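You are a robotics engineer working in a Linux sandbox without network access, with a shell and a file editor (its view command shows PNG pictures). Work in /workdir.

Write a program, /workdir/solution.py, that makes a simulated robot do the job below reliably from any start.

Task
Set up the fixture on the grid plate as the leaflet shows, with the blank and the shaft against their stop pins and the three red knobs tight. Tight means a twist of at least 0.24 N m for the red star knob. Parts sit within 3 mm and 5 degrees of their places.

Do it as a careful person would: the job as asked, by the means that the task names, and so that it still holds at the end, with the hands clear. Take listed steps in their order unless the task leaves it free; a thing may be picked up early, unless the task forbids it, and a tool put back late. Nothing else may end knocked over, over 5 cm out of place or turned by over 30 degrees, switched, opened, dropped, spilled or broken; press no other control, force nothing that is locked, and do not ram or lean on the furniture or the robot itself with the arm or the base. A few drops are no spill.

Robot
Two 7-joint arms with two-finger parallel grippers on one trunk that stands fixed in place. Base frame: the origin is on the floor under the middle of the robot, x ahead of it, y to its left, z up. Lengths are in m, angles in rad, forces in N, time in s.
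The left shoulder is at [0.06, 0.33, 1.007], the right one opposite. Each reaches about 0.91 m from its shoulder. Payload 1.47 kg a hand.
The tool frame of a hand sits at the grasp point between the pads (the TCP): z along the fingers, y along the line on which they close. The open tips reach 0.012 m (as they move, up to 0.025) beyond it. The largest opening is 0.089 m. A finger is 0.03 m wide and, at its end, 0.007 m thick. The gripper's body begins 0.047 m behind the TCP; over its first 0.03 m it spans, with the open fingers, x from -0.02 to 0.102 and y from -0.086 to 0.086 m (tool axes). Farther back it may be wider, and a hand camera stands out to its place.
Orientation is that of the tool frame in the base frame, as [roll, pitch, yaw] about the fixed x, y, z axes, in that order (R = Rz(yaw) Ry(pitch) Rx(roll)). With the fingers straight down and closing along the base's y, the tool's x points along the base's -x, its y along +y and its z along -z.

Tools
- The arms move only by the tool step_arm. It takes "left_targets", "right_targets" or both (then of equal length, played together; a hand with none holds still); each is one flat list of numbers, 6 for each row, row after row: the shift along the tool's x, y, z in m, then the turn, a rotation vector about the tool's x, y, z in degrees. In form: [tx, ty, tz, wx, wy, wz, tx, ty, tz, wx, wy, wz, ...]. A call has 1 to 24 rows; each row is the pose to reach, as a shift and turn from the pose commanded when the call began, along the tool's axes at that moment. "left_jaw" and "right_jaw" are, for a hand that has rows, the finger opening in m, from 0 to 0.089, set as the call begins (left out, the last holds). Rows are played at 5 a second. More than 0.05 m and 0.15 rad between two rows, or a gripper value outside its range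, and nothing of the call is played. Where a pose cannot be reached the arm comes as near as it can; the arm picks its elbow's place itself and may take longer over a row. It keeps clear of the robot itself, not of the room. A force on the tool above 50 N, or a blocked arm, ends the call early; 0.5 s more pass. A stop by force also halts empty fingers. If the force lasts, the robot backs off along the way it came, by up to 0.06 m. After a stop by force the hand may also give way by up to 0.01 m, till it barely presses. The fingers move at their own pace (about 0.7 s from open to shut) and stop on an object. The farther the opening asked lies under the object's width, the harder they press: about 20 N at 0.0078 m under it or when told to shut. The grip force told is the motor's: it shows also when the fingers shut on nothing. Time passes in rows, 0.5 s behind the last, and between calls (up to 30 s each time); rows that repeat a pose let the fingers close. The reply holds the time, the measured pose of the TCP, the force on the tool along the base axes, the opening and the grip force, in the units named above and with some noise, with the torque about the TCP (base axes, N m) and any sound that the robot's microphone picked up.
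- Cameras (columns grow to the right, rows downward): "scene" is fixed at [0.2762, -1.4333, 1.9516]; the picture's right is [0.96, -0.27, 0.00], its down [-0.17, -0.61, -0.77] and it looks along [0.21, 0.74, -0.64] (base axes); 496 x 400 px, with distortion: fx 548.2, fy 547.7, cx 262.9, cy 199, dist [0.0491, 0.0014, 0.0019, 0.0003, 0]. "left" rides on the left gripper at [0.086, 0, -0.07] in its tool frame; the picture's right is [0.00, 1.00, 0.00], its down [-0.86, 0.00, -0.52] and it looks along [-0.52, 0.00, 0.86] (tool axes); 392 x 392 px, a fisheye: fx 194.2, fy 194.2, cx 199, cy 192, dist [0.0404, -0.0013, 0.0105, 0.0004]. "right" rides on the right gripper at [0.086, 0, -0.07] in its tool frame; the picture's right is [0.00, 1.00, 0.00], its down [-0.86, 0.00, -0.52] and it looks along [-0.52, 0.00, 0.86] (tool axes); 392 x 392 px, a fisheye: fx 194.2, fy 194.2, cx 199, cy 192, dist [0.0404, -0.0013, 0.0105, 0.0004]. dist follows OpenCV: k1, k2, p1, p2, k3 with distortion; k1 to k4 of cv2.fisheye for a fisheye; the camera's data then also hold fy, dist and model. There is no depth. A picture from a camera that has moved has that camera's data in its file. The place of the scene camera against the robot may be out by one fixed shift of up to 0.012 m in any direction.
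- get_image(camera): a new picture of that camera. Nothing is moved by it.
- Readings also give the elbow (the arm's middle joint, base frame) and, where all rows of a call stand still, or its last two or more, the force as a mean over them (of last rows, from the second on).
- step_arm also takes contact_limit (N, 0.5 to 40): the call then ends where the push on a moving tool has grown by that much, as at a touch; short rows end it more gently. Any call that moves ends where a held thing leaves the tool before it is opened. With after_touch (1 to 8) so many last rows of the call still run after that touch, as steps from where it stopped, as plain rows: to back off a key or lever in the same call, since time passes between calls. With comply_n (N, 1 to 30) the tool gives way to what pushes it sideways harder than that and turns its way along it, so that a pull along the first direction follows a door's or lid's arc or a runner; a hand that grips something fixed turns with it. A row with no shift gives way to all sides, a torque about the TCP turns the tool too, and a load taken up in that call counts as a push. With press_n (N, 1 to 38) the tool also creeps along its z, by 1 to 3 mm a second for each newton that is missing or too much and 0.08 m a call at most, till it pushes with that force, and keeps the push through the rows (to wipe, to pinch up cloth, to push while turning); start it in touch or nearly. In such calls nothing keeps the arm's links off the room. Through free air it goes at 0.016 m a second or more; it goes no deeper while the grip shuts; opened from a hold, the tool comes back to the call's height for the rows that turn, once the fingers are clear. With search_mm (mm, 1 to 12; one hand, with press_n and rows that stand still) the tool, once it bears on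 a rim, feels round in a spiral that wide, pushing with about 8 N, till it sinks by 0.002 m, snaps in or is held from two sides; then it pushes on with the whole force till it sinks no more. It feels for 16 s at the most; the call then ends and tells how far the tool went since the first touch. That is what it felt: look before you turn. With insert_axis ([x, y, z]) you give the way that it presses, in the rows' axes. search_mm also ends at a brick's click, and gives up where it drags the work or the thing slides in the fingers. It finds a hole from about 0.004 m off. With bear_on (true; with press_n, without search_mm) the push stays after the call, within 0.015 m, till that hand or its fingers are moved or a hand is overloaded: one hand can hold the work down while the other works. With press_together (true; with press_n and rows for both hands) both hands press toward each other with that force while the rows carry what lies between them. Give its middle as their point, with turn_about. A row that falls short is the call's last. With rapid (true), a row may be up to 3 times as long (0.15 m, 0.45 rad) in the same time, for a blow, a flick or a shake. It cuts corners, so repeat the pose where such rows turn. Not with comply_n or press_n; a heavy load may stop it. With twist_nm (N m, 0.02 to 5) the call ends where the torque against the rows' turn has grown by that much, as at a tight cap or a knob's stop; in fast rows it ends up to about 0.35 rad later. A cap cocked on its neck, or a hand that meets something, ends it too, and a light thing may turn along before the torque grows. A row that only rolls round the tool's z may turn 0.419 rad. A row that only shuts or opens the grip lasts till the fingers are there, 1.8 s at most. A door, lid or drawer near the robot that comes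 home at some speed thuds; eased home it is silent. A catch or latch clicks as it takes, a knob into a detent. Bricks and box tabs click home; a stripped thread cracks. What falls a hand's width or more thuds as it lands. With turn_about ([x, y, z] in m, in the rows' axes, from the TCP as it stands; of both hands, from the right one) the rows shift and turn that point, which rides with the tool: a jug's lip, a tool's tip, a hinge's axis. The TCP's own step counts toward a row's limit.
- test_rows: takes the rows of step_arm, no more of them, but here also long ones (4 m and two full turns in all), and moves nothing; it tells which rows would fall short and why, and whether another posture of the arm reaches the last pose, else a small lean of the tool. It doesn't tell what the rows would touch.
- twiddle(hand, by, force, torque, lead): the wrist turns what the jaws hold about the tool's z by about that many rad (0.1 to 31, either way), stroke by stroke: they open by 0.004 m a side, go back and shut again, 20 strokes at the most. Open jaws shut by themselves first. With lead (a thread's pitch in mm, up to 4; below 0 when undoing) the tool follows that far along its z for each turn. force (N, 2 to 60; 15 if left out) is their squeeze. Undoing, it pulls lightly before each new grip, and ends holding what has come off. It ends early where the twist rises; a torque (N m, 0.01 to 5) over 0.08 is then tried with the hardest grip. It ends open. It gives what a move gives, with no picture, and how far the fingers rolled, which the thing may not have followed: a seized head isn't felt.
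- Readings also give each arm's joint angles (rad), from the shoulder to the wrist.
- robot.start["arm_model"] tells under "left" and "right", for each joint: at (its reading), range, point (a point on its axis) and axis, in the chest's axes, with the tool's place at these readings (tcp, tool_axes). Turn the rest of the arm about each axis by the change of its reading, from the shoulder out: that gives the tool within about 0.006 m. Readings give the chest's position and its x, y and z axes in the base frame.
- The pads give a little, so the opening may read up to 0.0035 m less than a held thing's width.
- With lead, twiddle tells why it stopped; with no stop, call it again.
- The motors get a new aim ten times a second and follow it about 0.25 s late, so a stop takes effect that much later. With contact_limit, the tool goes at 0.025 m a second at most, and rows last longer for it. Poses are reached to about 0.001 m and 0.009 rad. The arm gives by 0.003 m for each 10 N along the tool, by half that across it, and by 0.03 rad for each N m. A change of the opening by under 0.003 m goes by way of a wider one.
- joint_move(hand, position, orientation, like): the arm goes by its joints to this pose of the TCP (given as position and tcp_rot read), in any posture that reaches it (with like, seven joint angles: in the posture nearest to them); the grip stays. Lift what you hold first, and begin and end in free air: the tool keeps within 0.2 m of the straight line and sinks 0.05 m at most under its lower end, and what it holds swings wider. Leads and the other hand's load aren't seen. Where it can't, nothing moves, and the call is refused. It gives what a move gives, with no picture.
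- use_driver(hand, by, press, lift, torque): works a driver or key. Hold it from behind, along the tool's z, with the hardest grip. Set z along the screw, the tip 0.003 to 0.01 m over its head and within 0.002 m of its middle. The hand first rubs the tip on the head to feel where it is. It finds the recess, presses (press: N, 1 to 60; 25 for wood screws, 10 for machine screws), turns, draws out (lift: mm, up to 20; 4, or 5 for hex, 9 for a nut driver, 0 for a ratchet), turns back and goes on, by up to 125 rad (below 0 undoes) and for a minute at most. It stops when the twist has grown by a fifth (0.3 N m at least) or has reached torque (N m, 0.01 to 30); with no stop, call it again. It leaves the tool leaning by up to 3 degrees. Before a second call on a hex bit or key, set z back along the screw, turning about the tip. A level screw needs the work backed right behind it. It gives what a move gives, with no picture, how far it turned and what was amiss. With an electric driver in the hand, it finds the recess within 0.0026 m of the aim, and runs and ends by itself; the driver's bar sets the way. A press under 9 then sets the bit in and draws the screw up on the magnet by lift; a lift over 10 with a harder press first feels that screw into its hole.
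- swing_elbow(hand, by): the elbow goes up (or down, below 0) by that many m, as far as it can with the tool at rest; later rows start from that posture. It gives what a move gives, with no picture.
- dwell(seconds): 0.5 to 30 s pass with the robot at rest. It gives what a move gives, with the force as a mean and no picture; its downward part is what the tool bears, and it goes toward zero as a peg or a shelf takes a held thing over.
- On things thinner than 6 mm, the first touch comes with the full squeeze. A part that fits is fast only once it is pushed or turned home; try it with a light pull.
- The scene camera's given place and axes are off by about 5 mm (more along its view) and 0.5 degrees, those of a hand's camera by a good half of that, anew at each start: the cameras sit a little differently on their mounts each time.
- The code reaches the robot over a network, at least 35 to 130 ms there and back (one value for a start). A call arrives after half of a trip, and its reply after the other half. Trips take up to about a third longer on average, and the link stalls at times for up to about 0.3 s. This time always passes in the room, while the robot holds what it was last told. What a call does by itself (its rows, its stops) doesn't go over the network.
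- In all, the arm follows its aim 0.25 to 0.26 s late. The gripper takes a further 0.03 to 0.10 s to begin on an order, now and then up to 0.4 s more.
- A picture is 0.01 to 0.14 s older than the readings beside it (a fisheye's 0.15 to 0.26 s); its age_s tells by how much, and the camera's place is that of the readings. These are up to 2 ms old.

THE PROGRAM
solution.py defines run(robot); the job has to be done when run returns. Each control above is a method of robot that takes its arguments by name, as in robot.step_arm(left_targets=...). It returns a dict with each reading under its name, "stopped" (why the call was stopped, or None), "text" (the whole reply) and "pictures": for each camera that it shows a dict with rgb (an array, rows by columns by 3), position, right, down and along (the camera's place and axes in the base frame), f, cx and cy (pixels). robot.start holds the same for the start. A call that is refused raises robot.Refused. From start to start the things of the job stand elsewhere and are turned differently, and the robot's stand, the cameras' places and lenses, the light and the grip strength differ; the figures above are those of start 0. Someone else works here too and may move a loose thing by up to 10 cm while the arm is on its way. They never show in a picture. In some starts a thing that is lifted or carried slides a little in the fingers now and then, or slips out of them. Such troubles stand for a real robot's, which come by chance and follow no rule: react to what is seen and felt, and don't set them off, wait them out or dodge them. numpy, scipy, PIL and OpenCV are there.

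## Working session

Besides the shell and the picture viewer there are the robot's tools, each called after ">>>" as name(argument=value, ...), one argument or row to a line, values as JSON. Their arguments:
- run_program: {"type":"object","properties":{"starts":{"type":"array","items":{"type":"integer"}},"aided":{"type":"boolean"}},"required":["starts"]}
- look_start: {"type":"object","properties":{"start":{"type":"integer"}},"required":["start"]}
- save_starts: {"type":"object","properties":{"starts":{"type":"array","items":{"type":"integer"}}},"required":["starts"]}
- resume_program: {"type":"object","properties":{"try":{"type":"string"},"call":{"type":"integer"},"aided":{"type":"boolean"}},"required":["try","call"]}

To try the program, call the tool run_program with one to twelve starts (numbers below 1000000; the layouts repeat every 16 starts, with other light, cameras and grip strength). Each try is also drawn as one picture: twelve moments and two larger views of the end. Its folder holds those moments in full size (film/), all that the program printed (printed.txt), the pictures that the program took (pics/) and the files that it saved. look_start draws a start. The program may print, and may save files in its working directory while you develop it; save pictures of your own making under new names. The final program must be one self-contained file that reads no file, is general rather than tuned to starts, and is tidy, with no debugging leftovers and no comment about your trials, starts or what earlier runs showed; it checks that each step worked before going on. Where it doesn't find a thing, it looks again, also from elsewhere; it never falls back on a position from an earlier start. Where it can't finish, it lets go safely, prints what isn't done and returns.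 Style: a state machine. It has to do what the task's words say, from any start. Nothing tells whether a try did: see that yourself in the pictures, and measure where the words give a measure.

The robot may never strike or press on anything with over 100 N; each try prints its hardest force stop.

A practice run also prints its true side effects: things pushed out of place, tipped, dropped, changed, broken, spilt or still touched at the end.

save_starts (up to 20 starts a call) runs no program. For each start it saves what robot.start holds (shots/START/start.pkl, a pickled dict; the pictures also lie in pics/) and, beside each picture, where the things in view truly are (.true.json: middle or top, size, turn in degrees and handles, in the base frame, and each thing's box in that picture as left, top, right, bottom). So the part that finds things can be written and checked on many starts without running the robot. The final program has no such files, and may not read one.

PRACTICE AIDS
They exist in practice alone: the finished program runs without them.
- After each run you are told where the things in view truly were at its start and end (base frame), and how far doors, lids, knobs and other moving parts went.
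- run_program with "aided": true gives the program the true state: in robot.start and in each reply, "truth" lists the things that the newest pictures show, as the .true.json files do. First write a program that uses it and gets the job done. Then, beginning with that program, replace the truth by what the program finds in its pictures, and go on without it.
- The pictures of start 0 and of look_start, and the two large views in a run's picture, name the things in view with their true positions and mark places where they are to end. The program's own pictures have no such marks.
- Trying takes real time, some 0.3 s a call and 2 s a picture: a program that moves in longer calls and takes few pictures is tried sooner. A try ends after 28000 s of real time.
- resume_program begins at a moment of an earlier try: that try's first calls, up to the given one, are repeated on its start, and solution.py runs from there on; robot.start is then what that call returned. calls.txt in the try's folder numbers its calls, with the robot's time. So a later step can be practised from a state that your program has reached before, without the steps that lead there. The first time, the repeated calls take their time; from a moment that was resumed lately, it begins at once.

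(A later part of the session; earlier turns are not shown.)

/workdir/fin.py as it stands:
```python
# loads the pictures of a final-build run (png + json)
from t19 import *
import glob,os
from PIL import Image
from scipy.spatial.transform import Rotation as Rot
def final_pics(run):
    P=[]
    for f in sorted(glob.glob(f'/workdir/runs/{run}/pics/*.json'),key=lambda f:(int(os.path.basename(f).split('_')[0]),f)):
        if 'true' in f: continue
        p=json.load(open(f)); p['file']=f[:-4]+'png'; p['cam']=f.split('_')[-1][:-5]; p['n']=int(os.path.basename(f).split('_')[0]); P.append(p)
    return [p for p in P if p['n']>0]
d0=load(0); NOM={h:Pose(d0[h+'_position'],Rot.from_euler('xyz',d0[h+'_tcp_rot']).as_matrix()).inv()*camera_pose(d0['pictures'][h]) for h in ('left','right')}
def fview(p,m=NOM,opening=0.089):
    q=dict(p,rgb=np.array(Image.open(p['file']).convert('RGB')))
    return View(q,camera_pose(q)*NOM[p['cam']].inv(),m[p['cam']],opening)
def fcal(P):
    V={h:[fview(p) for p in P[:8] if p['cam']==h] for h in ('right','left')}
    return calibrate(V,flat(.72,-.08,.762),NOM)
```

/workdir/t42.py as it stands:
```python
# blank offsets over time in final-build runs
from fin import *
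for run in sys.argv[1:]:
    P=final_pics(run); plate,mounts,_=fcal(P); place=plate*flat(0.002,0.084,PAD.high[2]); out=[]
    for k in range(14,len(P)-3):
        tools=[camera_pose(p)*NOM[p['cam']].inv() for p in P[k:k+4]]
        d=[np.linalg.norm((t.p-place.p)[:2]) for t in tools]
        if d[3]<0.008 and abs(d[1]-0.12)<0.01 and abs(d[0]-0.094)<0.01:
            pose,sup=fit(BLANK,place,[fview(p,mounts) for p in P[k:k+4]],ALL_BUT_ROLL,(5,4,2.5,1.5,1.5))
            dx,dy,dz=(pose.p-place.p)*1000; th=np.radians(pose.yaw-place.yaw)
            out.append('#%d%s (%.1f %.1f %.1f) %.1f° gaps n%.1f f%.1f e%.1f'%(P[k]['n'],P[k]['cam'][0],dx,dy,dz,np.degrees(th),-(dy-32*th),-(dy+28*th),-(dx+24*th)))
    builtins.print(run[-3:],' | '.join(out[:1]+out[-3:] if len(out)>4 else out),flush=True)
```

>>> run_program(
  starts=[148,149,150,151,152,153,154,155,156,157,158,159],
)

```text
start 148: the program ran to its end; ended at 1933 s after 1026 calls; force stops 0; side effects: none; picture: runs/032_start148/film.png
truly, at the start (base frame, m): red-banded rest pad middle [0.611, 0.314, 0.76], turned -80.0 degrees; red-banded rest pad middle [0.619, 0.263, 0.76], turned -80.0 degrees; red-banded rest pad middle [0.628, 0.213, 0.76], turned -80.0 degrees; blue-banded stop pin middle [0.636, 0.163, 0.768], turned -80.0 degrees; blue-banded stop pin middle [0.645, 0.113, 0.768], turned -80.0 degrees; blue-banded stop pin middle [0.668, 0.323, 0.768], turned -80.0 degrees; blue-banded stop pin middle [0.676, 0.273, 0.768], turned -80.0 degrees; yellow-banded heel post middle [0.685, 0.223, 0.778], turned -80.0 degrees; yellow-banded heel post middle [0.693, 0.172, 0.778], turned -80.0 degrees; yellow-banded heel post middle [0.702, 0.122, 0.778], turned -80.0 degrees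; black vee block middle [0.734, 0.292, 0.768], turned -80.0 degrees; black vee block middle [0.754, 0.174, 0.768], turned -80.0 degrees; square aluminium blank middle [0.804, -0.312, 0.758], turned -94.0 degrees; turned aluminium shaft middle [0.724, -0.506, 0.763], turned -65.0 degrees; steel strap clamp middle [0.558, -0.293, 0.746], turned -118.0 degrees; steel strap clamp middle [0.648, -0.286, 0.746], turned -81.0 degrees
truly, at the end (base frame, m): red-banded rest pad middle [0.75, 0.01, 0.762], turned -90.0 degrees; red-banded rest pad middle [0.69, 0.01, 0.762], turned -80.0 degrees; red-banded rest pad middle [0.72, -0.02, 0.762], turned -50.0 degrees; blue-banded stop pin middle [0.81, -0.11, 0.77], turned -101.0 degrees; blue-banded stop pin middle [0.781, -0.02, 0.771], turned -56.0 degrees; blue-banded stop pin middle [0.75, 0.041, 0.771], turned -147.0 degrees; blue-banded stop pin middle [0.69, 0.04, 0.77], turned -147.0 degrees; yellow-banded heel post middle [0.81, 0.01, 0.78], turned -70.0 degrees; yellow-banded heel post middle [0.63, 0.01, 0.78], turned -92.0 degrees; yellow-banded heel post middle [0.72, -0.17, 0.78], turned -30.0 degrees; black vee block middle [0.75, -0.11, 0.77], turned -90.0 degrees; black vee block middle [0.69, -0.11, 0.77], turned -90.0 degrees; square aluminium blank middle [0.723, 0.005, 0.792], turned -89.0 degrees; turned aluminium shaft middle [0.733, -0.11, 0.795], turned -90.0 degrees; steel strap clamp middle [0.719, -0.142, 0.816], turned -90.0 degrees; steel strap clamp middle [0.657, 0.011, 0.816], turned -179.0 degrees
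The fixture is set up; the knobs hold 0.35, 0.33, 0.35 N m.

start 149: the program ran to its end; ended at 2591 s after 1380 calls; force stops 0; side effects: none; picture: runs/032_start149/film.png
truly, at the start (base frame, m): red-banded rest pad middle [0.629, 0.39, 0.76], turned -89.0 degrees; red-banded rest pad middle [0.63, 0.339, 0.76], turned -89.0 degrees; red-banded rest pad middle [0.632, 0.288, 0.76], turned -89.0 degrees; blue-banded stop pin middle [0.633, 0.237, 0.768], turned -89.0 degrees; blue-banded stop pin middle [0.634, 0.186, 0.768], turned -89.0 degrees; blue-banded stop pin middle [0.687, 0.391, 0.768], turned -89.0 degrees; blue-banded stop pin middle [0.688, 0.34, 0.768], turned -89.0 degrees; yellow-banded heel post middle [0.689, 0.29, 0.778], turned -89.0 degrees; yellow-banded heel post middle [0.691, 0.239, 0.778], turned -89.0 degrees; yellow-banded heel post middle [0.692, 0.188, 0.778], turned -89.0 degrees; black vee block middle [0.748, 0.351, 0.768], turned -89.0 degrees; black vee block middle [0.751, 0.231, 0.768], turned -89.0 degrees; square aluminium blank middle [0.795, -0.301, 0.758], turned -102.0 degrees; turned aluminium shaft middle [0.736, -0.517, 0.763], turned -112.0 degrees; steel strap clamp middle [0.564, -0.295, 0.746], turned -76.0 degrees; steel strap clamp middle [0.614, -0.293, 0.746], turned -89.0 degrees
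truly, at the end (base frame, m): red-banded rest pad middle [0.69, 0.01, 0.762], turned -100.0 degrees; red-banded rest pad middle [0.72, -0.02, 0.762], turned -100.0 degrees; blue-banded stop pin middle [0.781, -0.02, 0.771], turned 101.0 degrees; blue-banded stop pin middle [0.811, -0.11, 0.77], turned -106.0 degrees; yellow-banded heel post middle [0.63, 0.01, 0.78], turned -99.0 degrees; yellow-banded heel post middle [0.81, 0.01, 0.78], turned -76.0 degrees; yellow-banded heel post middle [0.72, -0.17, 0.78], turned 85.0 degrees; black vee block middle [0.75, -0.11, 0.77], turned -90.0 degrees; black vee block middle [0.69, -0.11, 0.77], turned -90.0 degrees; square aluminium blank middle [0.723, 0.005, 0.792], turned -90.0 degrees; turned aluminium shaft middle [0.733, -0.11, 0.795], turned -90.0 degrees; steel strap clamp middle [0.782, 0.009, 0.816], turned 0.0 degrees; steel strap clamp middle [0.658, 0.011, 0.816], turned -180.0 degrees; steel strap clamp middle [0.72, -0.142, 0.816], turned -89.0 degrees; red star knob middle [0.78, 0.01, 0.833], turned -42.0 degrees; red star knob middle [0.72, -0.14, 0.833], turned -25.0 degrees
Trouble with the stop pin at row 2, column 2: it slipped out of the fingers.
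Trouble with the heel post at row 0, column -3: it does not go home.
Trouble with the heel post at row 0, column -3: it slipped out of the fingers.
Trouble with the star knob at row 2, column 3: the right arm did not get through: out of reach.
The fixture is set up; the knobs hold 0.31, 0.33, 0.34 N m.

start 150: the program ran to its end; ended at 1843 s after 956 calls; force stops 0; side effects: none; picture: runs/032_start150/film.png
truly, at the start (base frame, m): red-banded rest pad middle [0.578, 0.305, 0.76], turned -63.0 degrees; red-banded rest pad middle [0.6, 0.259, 0.76], turned -63.0 degrees; red-banded rest pad middle [0.623, 0.213, 0.76], turned -63.0 degrees; blue-banded stop pin middle [0.646, 0.168, 0.768], turned -63.0 degrees; blue-banded stop pin middle [0.669, 0.122, 0.768], turned -63.0 degrees; blue-banded stop pin middle [0.629, 0.331, 0.768], turned -63.0 degrees; blue-banded stop pin middle [0.652, 0.285, 0.768], turned -63.0 degrees; yellow-banded heel post middle [0.675, 0.239, 0.778], turned -63.0 degrees; yellow-banded heel post middle [0.698, 0.194, 0.778], turned -63.0 degrees; yellow-banded heel post middle [0.721, 0.148, 0.778], turned -63.0 degrees; black vee block middle [0.702, 0.32, 0.768], turned -63.0 degrees; black vee block middle [0.756, 0.213, 0.768], turned -63.0 degrees; square aluminium blank middle [0.876, -0.327, 0.758], turned -115.0 degrees; turned aluminium shaft middle [0.814, -0.489, 0.763], turned -97.0 degrees; steel strap clamp middle [0.544, -0.313, 0.746], turned -101.0 degrees; steel strap clamp middle [0.656, -0.316, 0.746], turned -92.0 degrees
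truly, at the end (base frame, m): red-banded rest pad middle [0.75, 0.01, 0.762], turned -69.0 degrees; red-banded rest pad middle [0.69, 0.01, 0.762], turned -69.0 degrees; red-banded rest pad middle [0.72, -0.02, 0.762], turned -50.0 degrees; blue-banded stop pin middle [0.781, -0.02, 0.771], turned -33.0 degrees; blue-banded stop pin middle [0.811, -0.11, 0.77], turned -79.0 degrees; blue-banded stop pin middle [0.69, 0.041, 0.77], turned -128.0 degrees; blue-banded stop pin middle [0.75, 0.04, 0.77], turned -130.0 degrees; yellow-banded heel post middle [0.81, 0.01, 0.78], turned -60.0 degrees; yellow-banded heel post middle [0.63, 0.01, 0.78], turned -71.0 degrees; yellow-banded heel post middle [0.72, -0.17, 0.78], turned -20.0 degrees; black vee block middle [0.75, -0.11, 0.77], turned -90.0 degrees; black vee block middle [0.69, -0.11, 0.77], turned -90.0 degrees; square aluminium blank middle [0.723, 0.005, 0.792], turned -90.0 degrees; turned aluminium shaft middle [0.733, -0.11, 0.795], turned -90.0 degrees; steel strap clamp middle [0.72, -0.141, 0.816], turned -90.0 degrees; steel strap clamp middle [0.658, 0.011, 0.816], turned -180.0 degrees
The fixture is set up; the knobs hold 0.40, 0.38, 0.40 N m.

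start 151: the program ran to its end; ended at 2036 s after 1118 calls; force stops 0; side effects: none; picture: runs/032_start151/film.png
truly, at the start (base frame, m): red-banded rest pad middle [0.679, 0.4, 0.76], turned -100.0 degrees; red-banded rest pad middle [0.671, 0.349, 0.76], turned -100.0 degrees; red-banded rest pad middle [0.662, 0.299, 0.76], turned -100.0 degrees; blue-banded stop pin middle [0.653, 0.249, 0.768], turned -100.0 degrees; blue-banded stop pin middle [0.645, 0.199, 0.768], turned -100.0 degrees; blue-banded stop pin middle [0.736, 0.39, 0.768], turned -100.0 degrees; blue-banded stop pin middle [0.728, 0.34, 0.768], turned -100.0 degrees; yellow-banded heel post middle [0.719, 0.289, 0.778], turned -100.0 degrees; yellow-banded heel post middle [0.71, 0.239, 0.778], turned -100.0 degrees; yellow-banded heel post middle [0.702, 0.189, 0.778], turned -100.0 degrees; black vee block middle [0.788, 0.338, 0.768], turned -100.0 degrees; black vee block middle [0.768, 0.22, 0.768], turned -100.0 degrees; square aluminium blank middle [0.867, -0.338, 0.758], turned -84.0 degrees; turned aluminium shaft middle [0.736, -0.517, 0.763], turned -79.0 degrees; steel strap clamp middle [0.551, -0.283, 0.746], turned -101.0 degrees; steel strap clamp middle [0.626, -0.332, 0.746], turned -111.0 degrees
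truly, at the end (base frame, m): red-banded rest pad middle [0.72, -0.02, 0.762], turned -121.0 degrees; blue-banded stop pin middle [0.781, -0.02, 0.77], turned -79.0 degrees; blue-banded stop pin middle [0.811, -0.11, 0.77], turned -141.0 degrees; blue-banded stop pin middle [0.69, 0.041, 0.771], turned -169.0 degrees; blue-banded stop pin middle [0.75, 0.041, 0.77], turned -169.0 degrees; yellow-banded heel post middle [0.63, 0.01, 0.78], turned -120.0 degrees; yellow-banded heel post middle [0.81, 0.01, 0.78], turned -87.0 degrees; yellow-banded heel post middle [0.72, -0.17, 0.78], turned -60.0 degrees; black vee block middle [0.69, -0.11, 0.77], turned -90.0 degrees; black vee block middle [0.75, -0.11, 0.77], turned -90.0 degrees; square aluminium blank middle [0.723, 0.005, 0.792], turned -90.0 degrees; turned aluminium shaft middle [0.733, -0.11, 0.795], turned -90.0 degrees; steel strap clamp middle [0.782, 0.009, 0.816], turned 0.0 degrees; steel strap clamp middle [0.719, -0.142, 0.816], turned -90.0 degrees; steel strap clamp middle [0.659, 0.01, 0.816], turned -179.0 degrees; red star knob middle [0.66, 0.01, 0.833], turned -3.0 degrees
Trouble with the stop pin at row 1, column 4: the fingers do not hold it.
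Trouble with the blank at row 0, column 3: it does not sit in its place.
The fixture is set up; the knobs hold 0.33, 0.41, 0.33 N m.

start 152: the program ran to its end; ended at 1941 s after 982 calls; force stops 0; side effects: none; picture: runs/032_start152/film.png
truly, at the start (base frame, m): red-banded rest pad middle [0.569, 0.354, 0.76], turned -65.0 degrees; red-banded rest pad middle [0.59, 0.308, 0.76], turned -65.0 degrees; red-banded rest pad middle [0.612, 0.262, 0.76], turned -65.0 degrees; blue-banded stop pin middle [0.634, 0.216, 0.768], turned -65.0 degrees; blue-banded stop pin middle [0.655, 0.17, 0.768], turned -65.0 degrees; blue-banded stop pin middle [0.621, 0.379, 0.768], turned -65.0 degrees; blue-banded stop pin middle [0.643, 0.333, 0.768], turned -65.0 degrees; yellow-banded heel post middle [0.664, 0.287, 0.778], turned -65.0 degrees; yellow-banded heel post middle [0.686, 0.241, 0.778], turned -65.0 degrees; yellow-banded heel post middle [0.708, 0.195, 0.778], turned -65.0 degrees; black vee block middle [0.693, 0.367, 0.768], turned -65.0 degrees; black vee block middle [0.744, 0.258, 0.768], turned -65.0 degrees; square aluminium blank middle [0.845, -0.28, 0.758], turned -91.0 degrees; turned aluminium shaft middle [0.864, -0.4, 0.763], turned -59.0 degrees; steel strap clamp middle [0.561, -0.286, 0.746], turned -94.0 degrees; steel strap clamp middle [0.618, -0.31, 0.746], turned -87.0 degrees
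truly, at the end (base frame, m): red-banded rest pad middle [0.72, -0.02, 0.762], turned -60.0 degrees; blue-banded stop pin middle [0.781, -0.02, 0.771], turned -35.0 degrees; blue-banded stop pin middle [0.81, -0.11, 0.77], turned -79.0 degrees; blue-banded stop pin middle [0.75, 0.041, 0.77], turned -143.0 degrees; blue-banded stop pin middle [0.69, 0.04, 0.77], turned -128.0 degrees; yellow-banded heel post middle [0.81, 0.01, 0.78], turned -60.0 degrees; yellow-banded heel post middle [0.63, 0.01, 0.78], turned -79.0 degrees; yellow-banded heel post middle [0.72, -0.17, 0.78], turned -31.0 degrees; black vee block middle [0.75, -0.11, 0.77], turned -90.0 degrees; black vee block middle [0.69, -0.11, 0.77], turned -90.0 degrees; square aluminium blank middle [0.723, 0.005, 0.792], turned -90.0 degrees; turned aluminium shaft middle [0.733, -0.11, 0.795], turned -90.0 degrees; steel strap clamp middle [0.781, 0.01, 0.816], turned 0.0 degrees; steel strap clamp middle [0.719, -0.142, 0.816], turned -90.0 degrees; steel strap clamp middle [0.658, 0.011, 0.816], turned -179.0 degrees; red star knob middle [0.66, 0.01, 0.833], turned 31.0 degrees
The fixture is set up; the knobs hold 0.45, 0.34, 0.35 N m.

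start 153: the program ran to its end; ended at 1990 s after 1012 calls; force stops 0; side effects: none; picture: runs/032_start153/film.png
truly, at the start (base frame, m): red-banded rest pad middle [0.573, 0.313, 0.76], turned -75.0 degrees; red-banded rest pad middle [0.586, 0.264, 0.76], turned -75.0 degrees; red-banded rest pad middle [0.599, 0.215, 0.76], turned -75.0 degrees; blue-banded stop pin middle [0.612, 0.165, 0.768], turned -75.0 degrees; blue-banded stop pin middle [0.626, 0.116, 0.768], turned -75.0 degrees; blue-banded stop pin middle [0.629, 0.328, 0.768], turned -75.0 degrees; blue-banded stop pin middle [0.642, 0.279, 0.768], turned -75.0 degrees; yellow-banded heel post middle [0.655, 0.23, 0.778], turned -75.0 degrees; yellow-banded heel post middle [0.668, 0.18, 0.778], turned -75.0 degrees; yellow-banded heel post middle [0.682, 0.131, 0.778], turned -75.0 degrees; black vee block middle [0.698, 0.303, 0.768], turned -75.0 degrees; black vee block middle [0.729, 0.187, 0.768], turned -75.0 degrees; square aluminium blank middle [0.846, -0.337, 0.758], turned -76.0 degrees; turned aluminium shaft middle [0.826, -0.515, 0.763], turned -73.0 degrees; steel strap clamp middle [0.579, -0.259, 0.746], turned -79.0 degrees; steel strap clamp middle [0.634, -0.289, 0.746], turned -92.0 degrees
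truly, at the end (base frame, m): red-banded rest pad middle [0.72, -0.02, 0.762], turned -60.0 degrees; blue-banded stop pin middle [0.78, -0.02, 0.77], turned -52.0 degrees; blue-banded stop pin middle [0.811, -0.11, 0.77], turned -90.0 degrees; blue-banded stop pin middle [0.69, 0.04, 0.77], turned -143.0 degrees; blue-banded stop pin middle [0.75, 0.041, 0.77], turned -142.0 degrees; yellow-banded heel post middle [0.63, 0.01, 0.78], turned -99.0 degrees; yellow-banded heel post middle [0.81, 0.01, 0.78], turned -60.0 degrees; yellow-banded heel post middle [0.72, -0.17, 0.78], turned -20.0 degrees; black vee block middle [0.75, -0.11, 0.77], turned -90.0 degrees; black vee block middle [0.69, -0.11, 0.77], turned -90.0 degrees; square aluminium blank middle [0.723, 0.005, 0.792], turned -90.0 degrees; turned aluminium shaft middle [0.733, -0.11, 0.795], turned -90.0 degrees; steel strap clamp middle [0.783, 0.01, 0.816], turned 0.0 degrees; steel strap clamp middle [0.659, 0.01, 0.816], turned -178.0 degrees; steel strap clamp middle [0.721, -0.142, 0.816], turned -90.0 degrees; red star knob middle [0.78, 0.01, 0.833], turned -66.0 degrees
Trouble with the heel post at row -3, column 3: it does not go home.
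The fixture is set up; the knobs hold 0.35, 0.34, 0.40 N m.

start 154: the program ran to its end; ended at 1924 s after 1006 calls; force stops 0; side effects: none; picture: runs/032_start154/film.png
truly, at the start (base frame, m): red-banded rest pad middle [0.62, 0.357, 0.76], turned -74.0 degrees; red-banded rest pad middle [0.634, 0.308, 0.76], turned -74.0 degrees; red-banded rest pad middle [0.648, 0.259, 0.76], turned -74.0 degrees; blue-banded stop pin middle [0.662, 0.21, 0.768], turned -74.0 degrees; blue-banded stop pin middle [0.676, 0.161, 0.768], turned -74.0 degrees; blue-banded stop pin middle [0.676, 0.373, 0.768], turned -74.0 degrees; blue-banded stop pin middle [0.69, 0.324, 0.768], turned -74.0 degrees; yellow-banded heel post middle [0.704, 0.275, 0.778], turned -74.0 degrees; yellow-banded heel post middle [0.718, 0.226, 0.778], turned -74.0 degrees; yellow-banded heel post middle [0.732, 0.177, 0.778], turned -74.0 degrees; black vee block middle [0.745, 0.349, 0.768], turned -74.0 degrees; black vee block middle [0.778, 0.234, 0.768], turned -74.0 degrees; square aluminium blank middle [0.876, -0.316, 0.758], turned -73.0 degrees; turned aluminium shaft middle [0.758, -0.514, 0.763], turned -116.0 degrees; steel strap clamp middle [0.584, -0.293, 0.746], turned -92.0 degrees; steel strap clamp middle [0.652, -0.333, 0.746], turned -87.0 degrees
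truly, at the end (base frame, m): red-banded rest pad middle [0.75, 0.01, 0.762], turned -90.0 degrees; red-banded rest pad middle [0.69, 0.01, 0.762], turned -81.0 degrees; red-banded rest pad middle [0.72, -0.02, 0.762], turned -60.0 degrees; blue-banded stop pin middle [0.781, -0.02, 0.771], turned -56.0 degrees; blue-banded stop pin middle [0.811, -0.11, 0.77], turned -109.0 degrees; blue-banded stop pin middle [0.75, 0.041, 0.771], turned -146.0 degrees; blue-banded stop pin middle [0.69, 0.04, 0.77], turned -142.0 degrees; yellow-banded heel post middle [0.81, 0.01, 0.78], turned -68.0 degrees; yellow-banded heel post middle [0.63, 0.01, 0.78], turned -89.0 degrees; yellow-banded heel post middle [0.72, -0.17, 0.78], turned -40.0 degrees; black vee block middle [0.75, -0.11, 0.77], turned -90.0 degrees; black vee block middle [0.69, -0.11, 0.77], turned -90.0 degrees; square aluminium blank middle [0.723, 0.005, 0.792], turned -89.0 degrees; turned aluminium shaft middle [0.733, -0.11, 0.795], turned -90.0 degrees; steel strap clamp middle [0.72, -0.142, 0.816], turned -90.0 degrees; steel strap clamp middle [0.782, 0.009, 0.816], turned -1.0 degrees
The fixture is set up; the knobs hold 0.45, 0.43, 0.32 N m.

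start 155: the program ran to its end; ended at 1852 s after 972 calls; force stops 0; side effects: none; picture: runs/032_start155/film.png
truly, at the start (base frame, m): red-banded rest pad middle [0.677, 0.349, 0.76], turned -102.0 degrees; red-banded rest pad middle [0.666, 0.299, 0.76], turned -102.0 degrees; red-banded rest pad middle [0.655, 0.249, 0.76], turned -102.0 degrees; blue-banded stop pin middle [0.645, 0.199, 0.768], turned -102.0 degrees; blue-banded stop pin middle [0.634, 0.149, 0.768], turned -102.0 degrees; blue-banded stop pin middle [0.734, 0.336, 0.768], turned -102.0 degrees; blue-banded stop pin middle [0.723, 0.287, 0.768], turned -102.0 degrees; yellow-banded heel post middle [0.712, 0.237, 0.778], turned -102.0 degrees; yellow-banded heel post middle [0.701, 0.187, 0.778], turned -102.0 degrees; yellow-banded heel post middle [0.69, 0.137, 0.778], turned -102.0 degrees; black vee block middle [0.783, 0.283, 0.768], turned -102.0 degrees; black vee block middle [0.758, 0.165, 0.768], turned -102.0 degrees; square aluminium blank middle [0.859, -0.337, 0.758], turned -70.0 degrees; turned aluminium shaft middle [0.846, -0.455, 0.763], turned -110.0 degrees; steel strap clamp middle [0.559, -0.271, 0.746], turned -69.0 degrees; steel strap clamp middle [0.633, -0.332, 0.746], turned -79.0 degrees
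truly, at the end (base frame, m): red-banded rest pad middle [0.72, -0.02, 0.762], turned -99.0 degrees; blue-banded stop pin middle [0.781, -0.02, 0.77], turned -79.0 degrees; blue-banded stop pin middle [0.81, -0.11, 0.77], turned -121.0 degrees; blue-banded stop pin middle [0.69, 0.041, 0.77], turned -169.0 degrees; blue-banded stop pin middle [0.75, 0.04, 0.77], turned -170.0 degrees; yellow-banded heel post middle [0.63, 0.01, 0.78], turned -110.0 degrees; yellow-banded heel post middle [0.81, 0.01, 0.78], turned -89.0 degrees; yellow-banded heel post middle [0.72, -0.17, 0.78], turned -49.0 degrees; black vee block middle [0.69, -0.11, 0.77], turned -90.0 degrees; black vee block middle [0.75, -0.11, 0.77], turned -90.0 degrees; square aluminium blank middle [0.724, 0.004, 0.792], turned -91.0 degrees; turned aluminium shaft middle [0.732, -0.11, 0.795], turned -90.0 degrees; steel strap clamp middle [0.782, 0.009, 0.816], turned 1.0 degrees; steel strap clamp middle [0.657, 0.01, 0.816], turned -180.0 degrees; steel strap clamp middle [0.719, -0.142, 0.816], turned -89.0 degrees; red star knob middle [0.66, 0.01, 0.833], turned 20.0 degrees
The fixture is set up; the knobs hold 0.37, 0.32, 0.42 N m.

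start 156: the program ran to its end; ended at 2334 s after 1266 calls; force stops 0; side effects: none; picture: runs/032_start156/film.png
truly, at the start (base frame, m): red-banded rest pad middle [0.664, 0.367, 0.76], turned -94.0 degrees; red-banded rest pad middle [0.661, 0.316, 0.76], turned -94.0 degrees; red-banded rest pad middle [0.658, 0.265, 0.76], turned -94.0 degrees; blue-banded stop pin middle [0.654, 0.214, 0.768], turned -94.0 degrees; blue-banded stop pin middle [0.651, 0.163, 0.768], turned -94.0 degrees; blue-banded stop pin middle [0.722, 0.363, 0.768], turned -94.0 degrees; blue-banded stop pin middle [0.719, 0.312, 0.768], turned -94.0 degrees; yellow-banded heel post middle [0.715, 0.261, 0.778], turned -94.0 degrees; yellow-banded heel post middle [0.712, 0.21, 0.778], turned -94.0 degrees; yellow-banded heel post middle [0.709, 0.159, 0.778], turned -94.0 degrees; black vee block middle [0.779, 0.317, 0.768], turned -94.0 degrees; black vee block middle [0.771, 0.197, 0.768], turned -94.0 degrees; square aluminium blank middle [0.853, -0.33, 0.758], turned -94.0 degrees; turned aluminium shaft middle [0.783, -0.478, 0.763], turned -92.0 degrees; steel strap clamp middle [0.572, -0.27, 0.746], turned -113.0 degrees; steel strap clamp middle [0.639, -0.29, 0.746], turned -107.0 degrees
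truly, at the end (base frame, m): red-banded rest pad middle [0.69, 0.01, 0.762], turned -110.0 degrees; red-banded rest pad middle [0.72, -0.02, 0.762], turned -110.0 degrees; blue-banded stop pin middle [0.781, -0.02, 0.771], turned -79.0 degrees; blue-banded stop pin middle [0.811, -0.11, 0.77], turned -110.0 degrees; blue-banded stop pin middle [0.69, 0.041, 0.77], turned -169.0 degrees; blue-banded stop pin middle [0.75, 0.041, 0.771], turned -169.0 degrees; yellow-banded heel post middle [0.63, 0.01, 0.78], turned -110.0 degrees; yellow-banded heel post middle [0.72, -0.17, 0.78], turned -60.0 degrees; yellow-banded heel post middle [0.81, 0.01, 0.78], turned -77.0 degrees; black vee block middle [0.75, -0.11, 0.77], turned -90.0 degrees; black vee block middle [0.69, -0.11, 0.77], turned -90.0 degrees; square aluminium blank middle [0.723, 0.005, 0.792], turned -90.0 degrees; turned aluminium shaft middle [0.733, -0.11, 0.795], turned -90.0 degrees; steel strap clamp middle [0.719, -0.142, 0.816], turned -90.0 degrees; steel strap clamp middle [0.782, 0.009, 0.816], turned 0.0 degrees; steel strap clamp middle [0.658, 0.011, 0.816], turned -180.0 degrees
Trouble with the strap clamp at row 2, column 3: it slipped out of the fingers.
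Trouble with the star knob at row 2, column 3: it slipped out of the fingers.
The fixture is set up; the knobs hold 0.29, 0.35, 0.49 N m.

start 157: the program ran to its end; ended at 2070 s after 1097 calls; force stops 0; side effects: none; picture: runs/032_start157/film.png
truly, at the start (base frame, m): red-banded rest pad middle [0.617, 0.373, 0.76], turned -94.0 degrees; red-banded rest pad middle [0.614, 0.322, 0.76], turned -94.0 degrees; red-banded rest pad middle [0.611, 0.271, 0.76], turned -94.0 degrees; blue-banded stop pin middle [0.608, 0.22, 0.768], turned -94.0 degrees; blue-banded stop pin middle [0.604, 0.169, 0.768], turned -94.0 degrees; blue-banded stop pin middle [0.675, 0.369, 0.768], turned -94.0 degrees; blue-banded stop pin middle [0.672, 0.318, 0.768], turned -94.0 degrees; yellow-banded heel post middle [0.669, 0.267, 0.778], turned -94.0 degrees; yellow-banded heel post middle [0.665, 0.216, 0.778], turned -94.0 degrees; yellow-banded heel post middle [0.662, 0.165, 0.778], turned -94.0 degrees; black vee block middle [0.732, 0.323, 0.768], turned -94.0 degrees; black vee block middle [0.725, 0.204, 0.768], turned -94.0 degrees; square aluminium blank middle [0.796, -0.363, 0.758], turned -70.0 degrees; turned aluminium shaft middle [0.807, -0.514, 0.763], turned -57.0 degrees; steel strap clamp middle [0.583, -0.326, 0.746], turned -120.0 degrees; steel strap clamp middle [0.643, -0.341, 0.746], turned -91.0 degrees
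truly, at the end (base frame, m): red-banded rest pad middle [0.69, 0.01, 0.762], turned -100.0 degrees; red-banded rest pad middle [0.72, -0.02, 0.762], turned -100.0 degrees; blue-banded stop pin middle [0.811, -0.11, 0.77], turned -121.0 degrees; blue-banded stop pin middle [0.781, -0.02, 0.77], turned -72.0 degrees; yellow-banded heel post middle [0.63, 0.01, 0.78], turned -110.0 degrees; yellow-banded heel post middle [0.72, -0.17, 0.78], turned -59.0 degrees; yellow-banded heel post middle [0.81, 0.01, 0.78], turned -78.0 degrees; black vee block middle [0.75, -0.11, 0.77], turned -90.0 degrees; black vee block middle [0.69, -0.11, 0.77], turned -90.0 degrees; square aluminium blank middle [0.723, 0.005, 0.792], turned -89.0 degrees; turned aluminium shaft middle [0.733, -0.11, 0.795], turned -90.0 degrees; steel strap clamp middle [0.72, -0.141, 0.816], turned -89.0 degrees; steel strap clamp middle [0.659, 0.01, 0.816], turned -179.0 degrees; steel strap clamp middle [0.782, 0.009, 0.816], turned 1.0 degrees; red star knob middle [0.78, 0.01, 0.833], turned -25.0 degrees; red star knob middle [0.72, -0.14, 0.833], turned -38.0 degrees
Trouble with the star knob at row 2, column 3: it did not meet its stud.
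Trouble with the star knob at row 0, column -2: it did not meet its stud.
The fixture is set up; the knobs hold 0.33, 0.32, 0.31 N m.

start 158: the program ran to its end; ended at 1959 s after 1051 calls; force stops 0; side effects: none; picture: runs/032_start158/film.png
truly, at the start (base frame, m): red-banded rest pad middle [0.633, 0.325, 0.76], turned -87.0 degrees; red-banded rest pad middle [0.636, 0.274, 0.76], turned -87.0 degrees; red-banded rest pad middle [0.639, 0.223, 0.76], turned -87.0 degrees; blue-banded stop pin middle [0.642, 0.173, 0.768], turned -87.0 degrees; blue-banded stop pin middle [0.644, 0.122, 0.768], turned -87.0 degrees; blue-banded stop pin middle [0.691, 0.328, 0.768], turned -87.0 degrees; blue-banded stop pin middle [0.694, 0.278, 0.768], turned -87.0 degrees; yellow-banded heel post middle [0.697, 0.227, 0.778], turned -87.0 degrees; yellow-banded heel post middle [0.699, 0.176, 0.778], turned -87.0 degrees; yellow-banded heel post middle [0.702, 0.125, 0.778], turned -87.0 degrees; black vee block middle [0.753, 0.29, 0.768], turned -87.0 degrees; black vee block middle [0.76, 0.17, 0.768], turned -87.0 degrees; square aluminium blank middle [0.821, -0.339, 0.758], turned -58.0 degrees; turned aluminium shaft middle [0.838, -0.522, 0.763], turned -119.0 degrees; steel strap clamp middle [0.588, -0.302, 0.746], turned -88.0 degrees; steel strap clamp middle [0.632, -0.297, 0.746], turned -88.0 degrees
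truly, at the end (base frame, m): red-banded rest pad middle [0.69, 0.01, 0.762], turned -101.0 degrees; red-banded rest pad middle [0.75, 0.01, 0.762], turned -89.0 degrees; red-banded rest pad middle [0.72, -0.02, 0.762], turned -97.0 degrees; blue-banded stop pin middle [0.811, -0.11, 0.77], turned -106.0 degrees; blue-banded stop pin middle [0.781, -0.02, 0.771], turned -56.0 degrees; blue-banded stop pin middle [0.69, 0.041, 0.77], turned -162.0 degrees; blue-banded stop pin middle [0.75, 0.041, 0.771], turned -147.0 degrees; yellow-banded heel post middle [0.63, 0.01, 0.78], turned -100.0 degrees; yellow-banded heel post middle [0.72, -0.17, 0.78], turned -47.0 degrees; yellow-banded heel post middle [0.81, 0.01, 0.78], turned -75.0 degrees; black vee block middle [0.75, -0.11, 0.77], turned -90.0 degrees; black vee block middle [0.69, -0.11, 0.77], turned -90.0 degrees; square aluminium blank middle [0.723, 0.005, 0.792], turned -90.0 degrees; turned aluminium shaft middle [0.733, -0.11, 0.795], turned -90.0 degrees; steel strap clamp middle [0.782, 0.009, 0.816], turned 1.0 degrees; steel strap clamp middle [0.658, 0.01, 0.816], turned -179.0 degrees
Trouble with the shaft at row 0, column -1: the right arm did not get through: out of reach.
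The fixture is set up; the knobs hold 0.44, 0.38, 0.37 N m.

start 159: the program ran to its end; ended at 2193 s after 1131 calls; force stops 0; side effects: none; picture: runs/032_start159/film.png
truly, at the start (base frame, m): red-banded rest pad middle [0.605, 0.327, 0.76], turned -79.0 degrees; red-banded rest pad middle [0.615, 0.277, 0.76], turned -79.0 degrees; red-banded rest pad middle [0.624, 0.227, 0.76], turned -79.0 degrees; blue-banded stop pin middle [0.634, 0.176, 0.768], turned -79.0 degrees; blue-banded stop pin middle [0.643, 0.126, 0.768], turned -79.0 degrees; blue-banded stop pin middle [0.662, 0.338, 0.768], turned -79.0 degrees; blue-banded stop pin middle [0.672, 0.287, 0.768], turned -79.0 degrees; yellow-banded heel post middle [0.681, 0.237, 0.778], turned -79.0 degrees; yellow-banded heel post middle [0.691, 0.187, 0.778], turned -79.0 degrees; yellow-banded heel post middle [0.7, 0.137, 0.778], turned -79.0 degrees; black vee block middle [0.729, 0.307, 0.768], turned -79.0 degrees; black vee block middle [0.751, 0.19, 0.768], turned -79.0 degrees; square aluminium blank middle [0.85, -0.35, 0.758], turned -95.0 degrees; turned aluminium shaft middle [0.854, -0.516, 0.763], turned -59.0 degrees; steel strap clamp middle [0.563, -0.288, 0.746], turned -101.0 degrees; steel strap clamp middle [0.638, -0.321, 0.746], turned -104.0 degrees
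truly, at the end (base frame, m): red-banded rest pad middle [0.72, -0.02, 0.762], turned -49.0 degrees; blue-banded stop pin middle [0.811, -0.11, 0.771], turned -101.0 degrees; blue-banded stop pin middle [0.781, -0.02, 0.771], turned -56.0 degrees; blue-banded stop pin middle [0.75, 0.041, 0.77], turned -146.0 degrees; blue-banded stop pin middle [0.69, 0.041, 0.77], turned -146.0 degrees; yellow-banded heel post middle [0.81, 0.01, 0.78], turned -70.0 degrees; yellow-banded heel post middle [0.63, 0.01, 0.78], turned -90.0 degrees; yellow-banded heel post middle [0.72, -0.17, 0.78], turned 161.0 degrees; black vee block middle [0.75, -0.11, 0.77], turned 90.0 degrees; black vee block middle [0.69, -0.11, 0.77], turned -90.0 degrees; square aluminium blank middle [0.723, 0.005, 0.792], turned -90.0 degrees; turned aluminium shaft middle [0.734, -0.11, 0.795], turned -90.0 degrees; steel strap clamp middle [0.72, -0.142, 0.816], turned -89.0 degrees; steel strap clamp middle [0.783, 0.01, 0.816], turned 0.0 degrees; steel strap clamp middle [0.658, 0.011, 0.816], turned -179.0 degrees; red star knob middle [0.72, -0.14, 0.833], turned -30.0 degrees
Trouble with the rest pad at row 0, column 2: it slipped out of the fingers.
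Trouble with the heel post at row 0, column -3: it does not go home.
Trouble with the vee block at row 1, column -1: it slipped out of the fingers.
Trouble with the blank at row 0, column 3: it does not sit in its place.
The fixture is set up; the knobs hold 0.33, 0.35, 0.40 N m.
```

```bash
cd /workdir; python3 endsheet2.py 032; python3 t42.py $(ls runs | grep ^032_) 2>&1 | awk -F'|' '{print substr($1,1,60) " | " $NF}'; cat endsheet2.py
```

```text
148 #467r (1.6 0.2 -1.1) -0.1° gaps n-0.3 f-0.2 e-1.6  |  #1072r (1.3 1.0 -0.9) 0.6° gaps n-0.6 f-1.3 e-1.6
149 #756r (1.6 0.5 -0.8) -0.3° gaps n-0.7 f-0.4 e-1.4  |  #1434r (1.3 0.9 -1.3) 0.5° gaps n-0.7 f-1.1 e-1.5
150 #442r (1.5 0.4 -0.6) -0.5° gaps n-0.7 f-0.2 e-1.3  |  #1003r (1.6 0.3 -1.1) -0.1° gaps n-0.4 f-0.3 e-1.5
151 #487r (-2.0 -1.8 -0.3) 3.4° gaps n3.7 f0.1 e0.6  |  #1167r (1.2 1.0 -1.1) -0.5° gaps n-1.2 f-0.7 e-1.0
152 #461r (1.5 0.3 -0.8) 0.0° gaps n-0.3 f-0.3 e-1.5  |  #1029r (1.4 0.4 -1.4) 0.4° gaps n-0.2 f-0.7 e-1.6
153 #453r (0.9 0.4 -0.6) -0.3° gaps n-0.5 f-0.2 e-0.8  |  #1059r (0.9 0.6 -1.4) 0.1° gaps n-0.5 f-0.6 e-1.0
154 #458r (1.4 0.5 -0.7) -0.5° gaps n-0.8 f-0.2 e-1.1  |  #1055r (0.7 0.9 -0.5) 1.5° gaps n-0.1 f-1.6 e-1.3
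155 #449r (1.4 0.2 -0.8) -0.2° gaps n-0.4 f-0.1 e-1.3  |  #1019r (1.5 0.2 -1.2) -0.9° gaps n-0.7 f0.3 e-1.1
156 #460r (1.8 0.6 -1.2) -0.4° gaps n-0.8 f-0.4 e-1.7  |  #1318r (1.9 1.2 -1.3) 0.3° gaps n-1.1 f-1.4 e-2.0
157 #443r (1.1 0.9 -0.8) -0.0° gaps n-0.9 f-0.9 e-1.1  |  #1146r (0.6 0.6 -1.5) 0.7° gaps n-0.2 f-0.9 e-0.9
158 #496r (1.7 0.4 -0.9) -0.4° gaps n-0.7 f-0.2 e-1.5  |  #1099r (1.0 1.1 -0.4) 0.3° gaps n-0.9 f-1.3 e-1.1
159 #592r (-4.9 -1.0 -1.3) -0.5° gaps n0.7 f1.2 e5.1  |  #1181r (1.5 0.7 -1.2) -0.1° gaps n-0.8 f-0.7 e-1.5
# end pictures of final-build runs: python3 endsheet2.py 027
import sys,glob,os,numpy as np,cv2
from PIL import Image
rows=[]
for d in sorted(glob.glob(f'/workdir/runs/{sys.argv[1]}_start*')):
    if 'Not done' in open(d+'/printed.txt').read(): continue
    F=sorted(glob.glob(d+'/pics/*_right.png')+glob.glob(d+'/pics/*_left.png'),key=lambda f:int(os.path.basename(f).split('_')[0]))
    ims=[np.array(Image.open(F[k]).convert('RGB'))[10:290,40:350] for k in (-7,-3)]
    im=(255*(np.hstack(ims)/255.)**0.75).astype(np.uint8).copy(); cv2.putText(im,d.split('start')[1],(5,20),0,0.7,(255,255,0),2); rows.append(im)
while len(rows)%3: rows.append(0*rows[0])
Image.fromarray(np.vstack([np.hstack(rows[i:i+3]) for i in range(0,len(rows),3)])).save('/workdir/v/a.png')
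```

View /workdir/v/a.png

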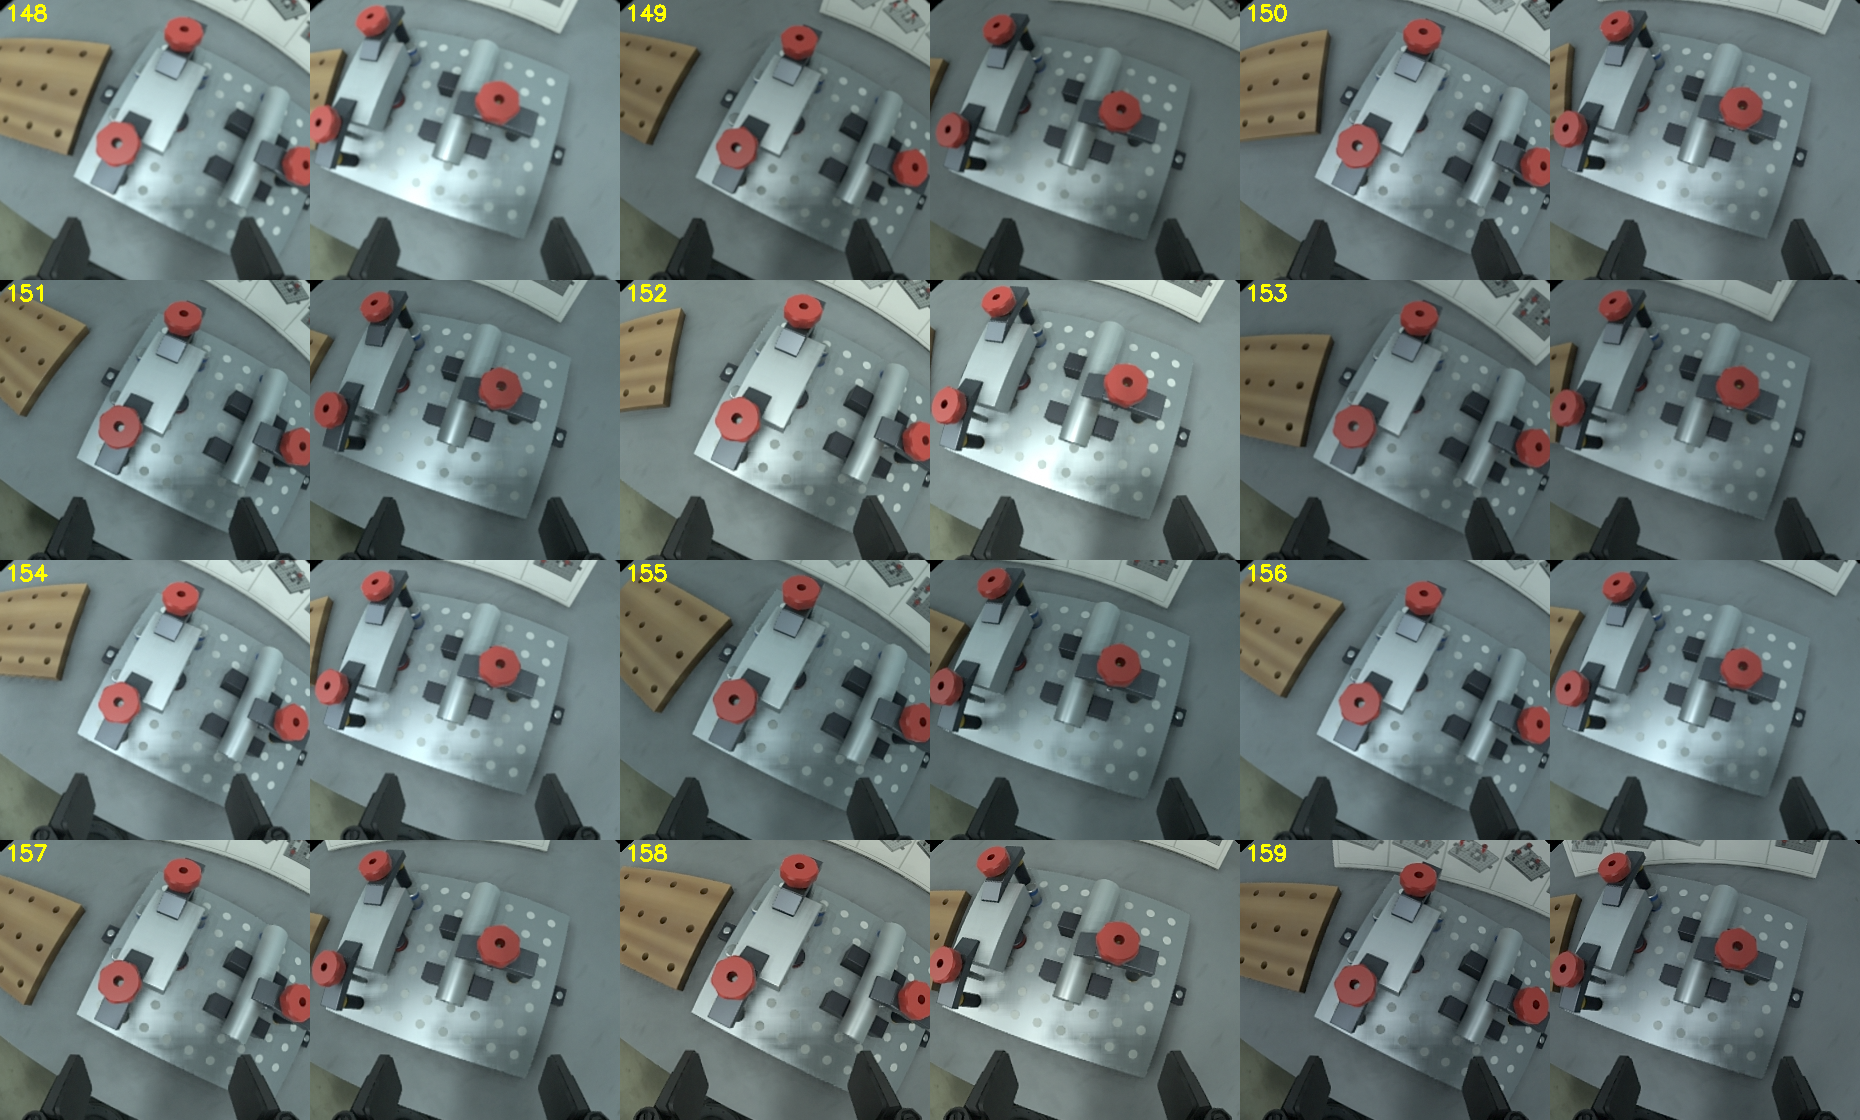

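```bash
cd /workdir; cat runs/032_start157/printed.txt; wc -l runs/032_start157/calls.txt; sed -n 560,640p runs/032_start157/calls.txt | cut -c1-220
```

```text
Trouble with the star knob at row 2, column 3: it did not meet its stud.
Trouble with the star knob at row 0, column -2: it did not meet its stud.
The fixture is set up; the knobs hold 0.33, 0.32, 0.31 N m.
1097 runs/032_start157/calls.txt
560 1022.1 s step_arm
561 1022.2 s get_image
562 1024.2 s step_arm
563 1024.3 s get_image
564 1026.3 s step_arm
565 1026.4 s get_image
566 1028.4 s step_arm
567 1028.5 s get_image
568 1034.4 s step_arm
569 1035.5 s joint_move
570 1040.0 s step_arm
571 1042.0 s step_arm
572 1042.1 s get_image
573 1043.3 s step_arm
574 1045.7 s step_arm
575 1046.9 s step_arm
576 1048.1 s step_arm
577 1049.3 s step_arm
578 1050.5 s step_arm
579 1051.7 s step_arm
580 1052.9 s step_arm
581 1054.1 s step_arm
582 1055.8 s step_arm
583 1057.2 s step_arm
584 1062.3 s step_arm
585 1064.3 s step_arm
586 1066.1 s step_arm
587 1068.3 s step_arm
588 1071.8 s step_arm
589 1073.7 s step_arm
590 1074.8 s step_arm
591 1076.9 s step_arm
592 1080.9 s step_arm
593 1082.1 s joint_move
594 1086.4 s step_arm
595 1089.4 s step_arm
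596 1090.6 s step_arm
597 1091.8 s step_arm
598 1093.0 s step_arm
599 1094.2 s step_arm
600 1095.9 s step_arm
601 1099.5 s step_arm
602 1100.7 s step_arm
603 1104.2 s step_arm
604 1105.6 s step_arm
605 1109.2 s step_arm
606 1110.4 s step_arm
607 1114.0 s step_arm
608 1115.7 s step_arm
609 1119.3 s step_arm
610 1121.0 s step_arm
611 1124.6 s step_arm
612 1125.8 s step_arm
613 1129.4 s step_arm
614 1130.5 s step_arm
615 1134.1 s step_arm
616 1135.3 s step_arm
617 1136.5 s step_arm
618 1137.7 s step_arm
619 1138.9 s step_arm
620 1140.1 s step_arm
621 1141.3 s step_arm
622 1143.0 s step_arm
623 1146.5 s step_arm
624 1147.7 s step_arm
625 1151.3 s step_arm
626 1153.0 s step_arm
627 1156.6 s step_arm
628 1157.8 s step_arm
629 1161.4 s step_arm
630 1162.6 s step_arm
631 1166.1 s step_arm
632 1167.3 s step_arm
633 1170.9 s step_arm
634 1172.1 s step_arm
635 1175.7 s step_arm
636 1176.9 s step_arm
637 1180.5 s step_arm
638 1181.7 s step_arm
639 1185.2 s step_arm
640 1186.4 s step_arm
```

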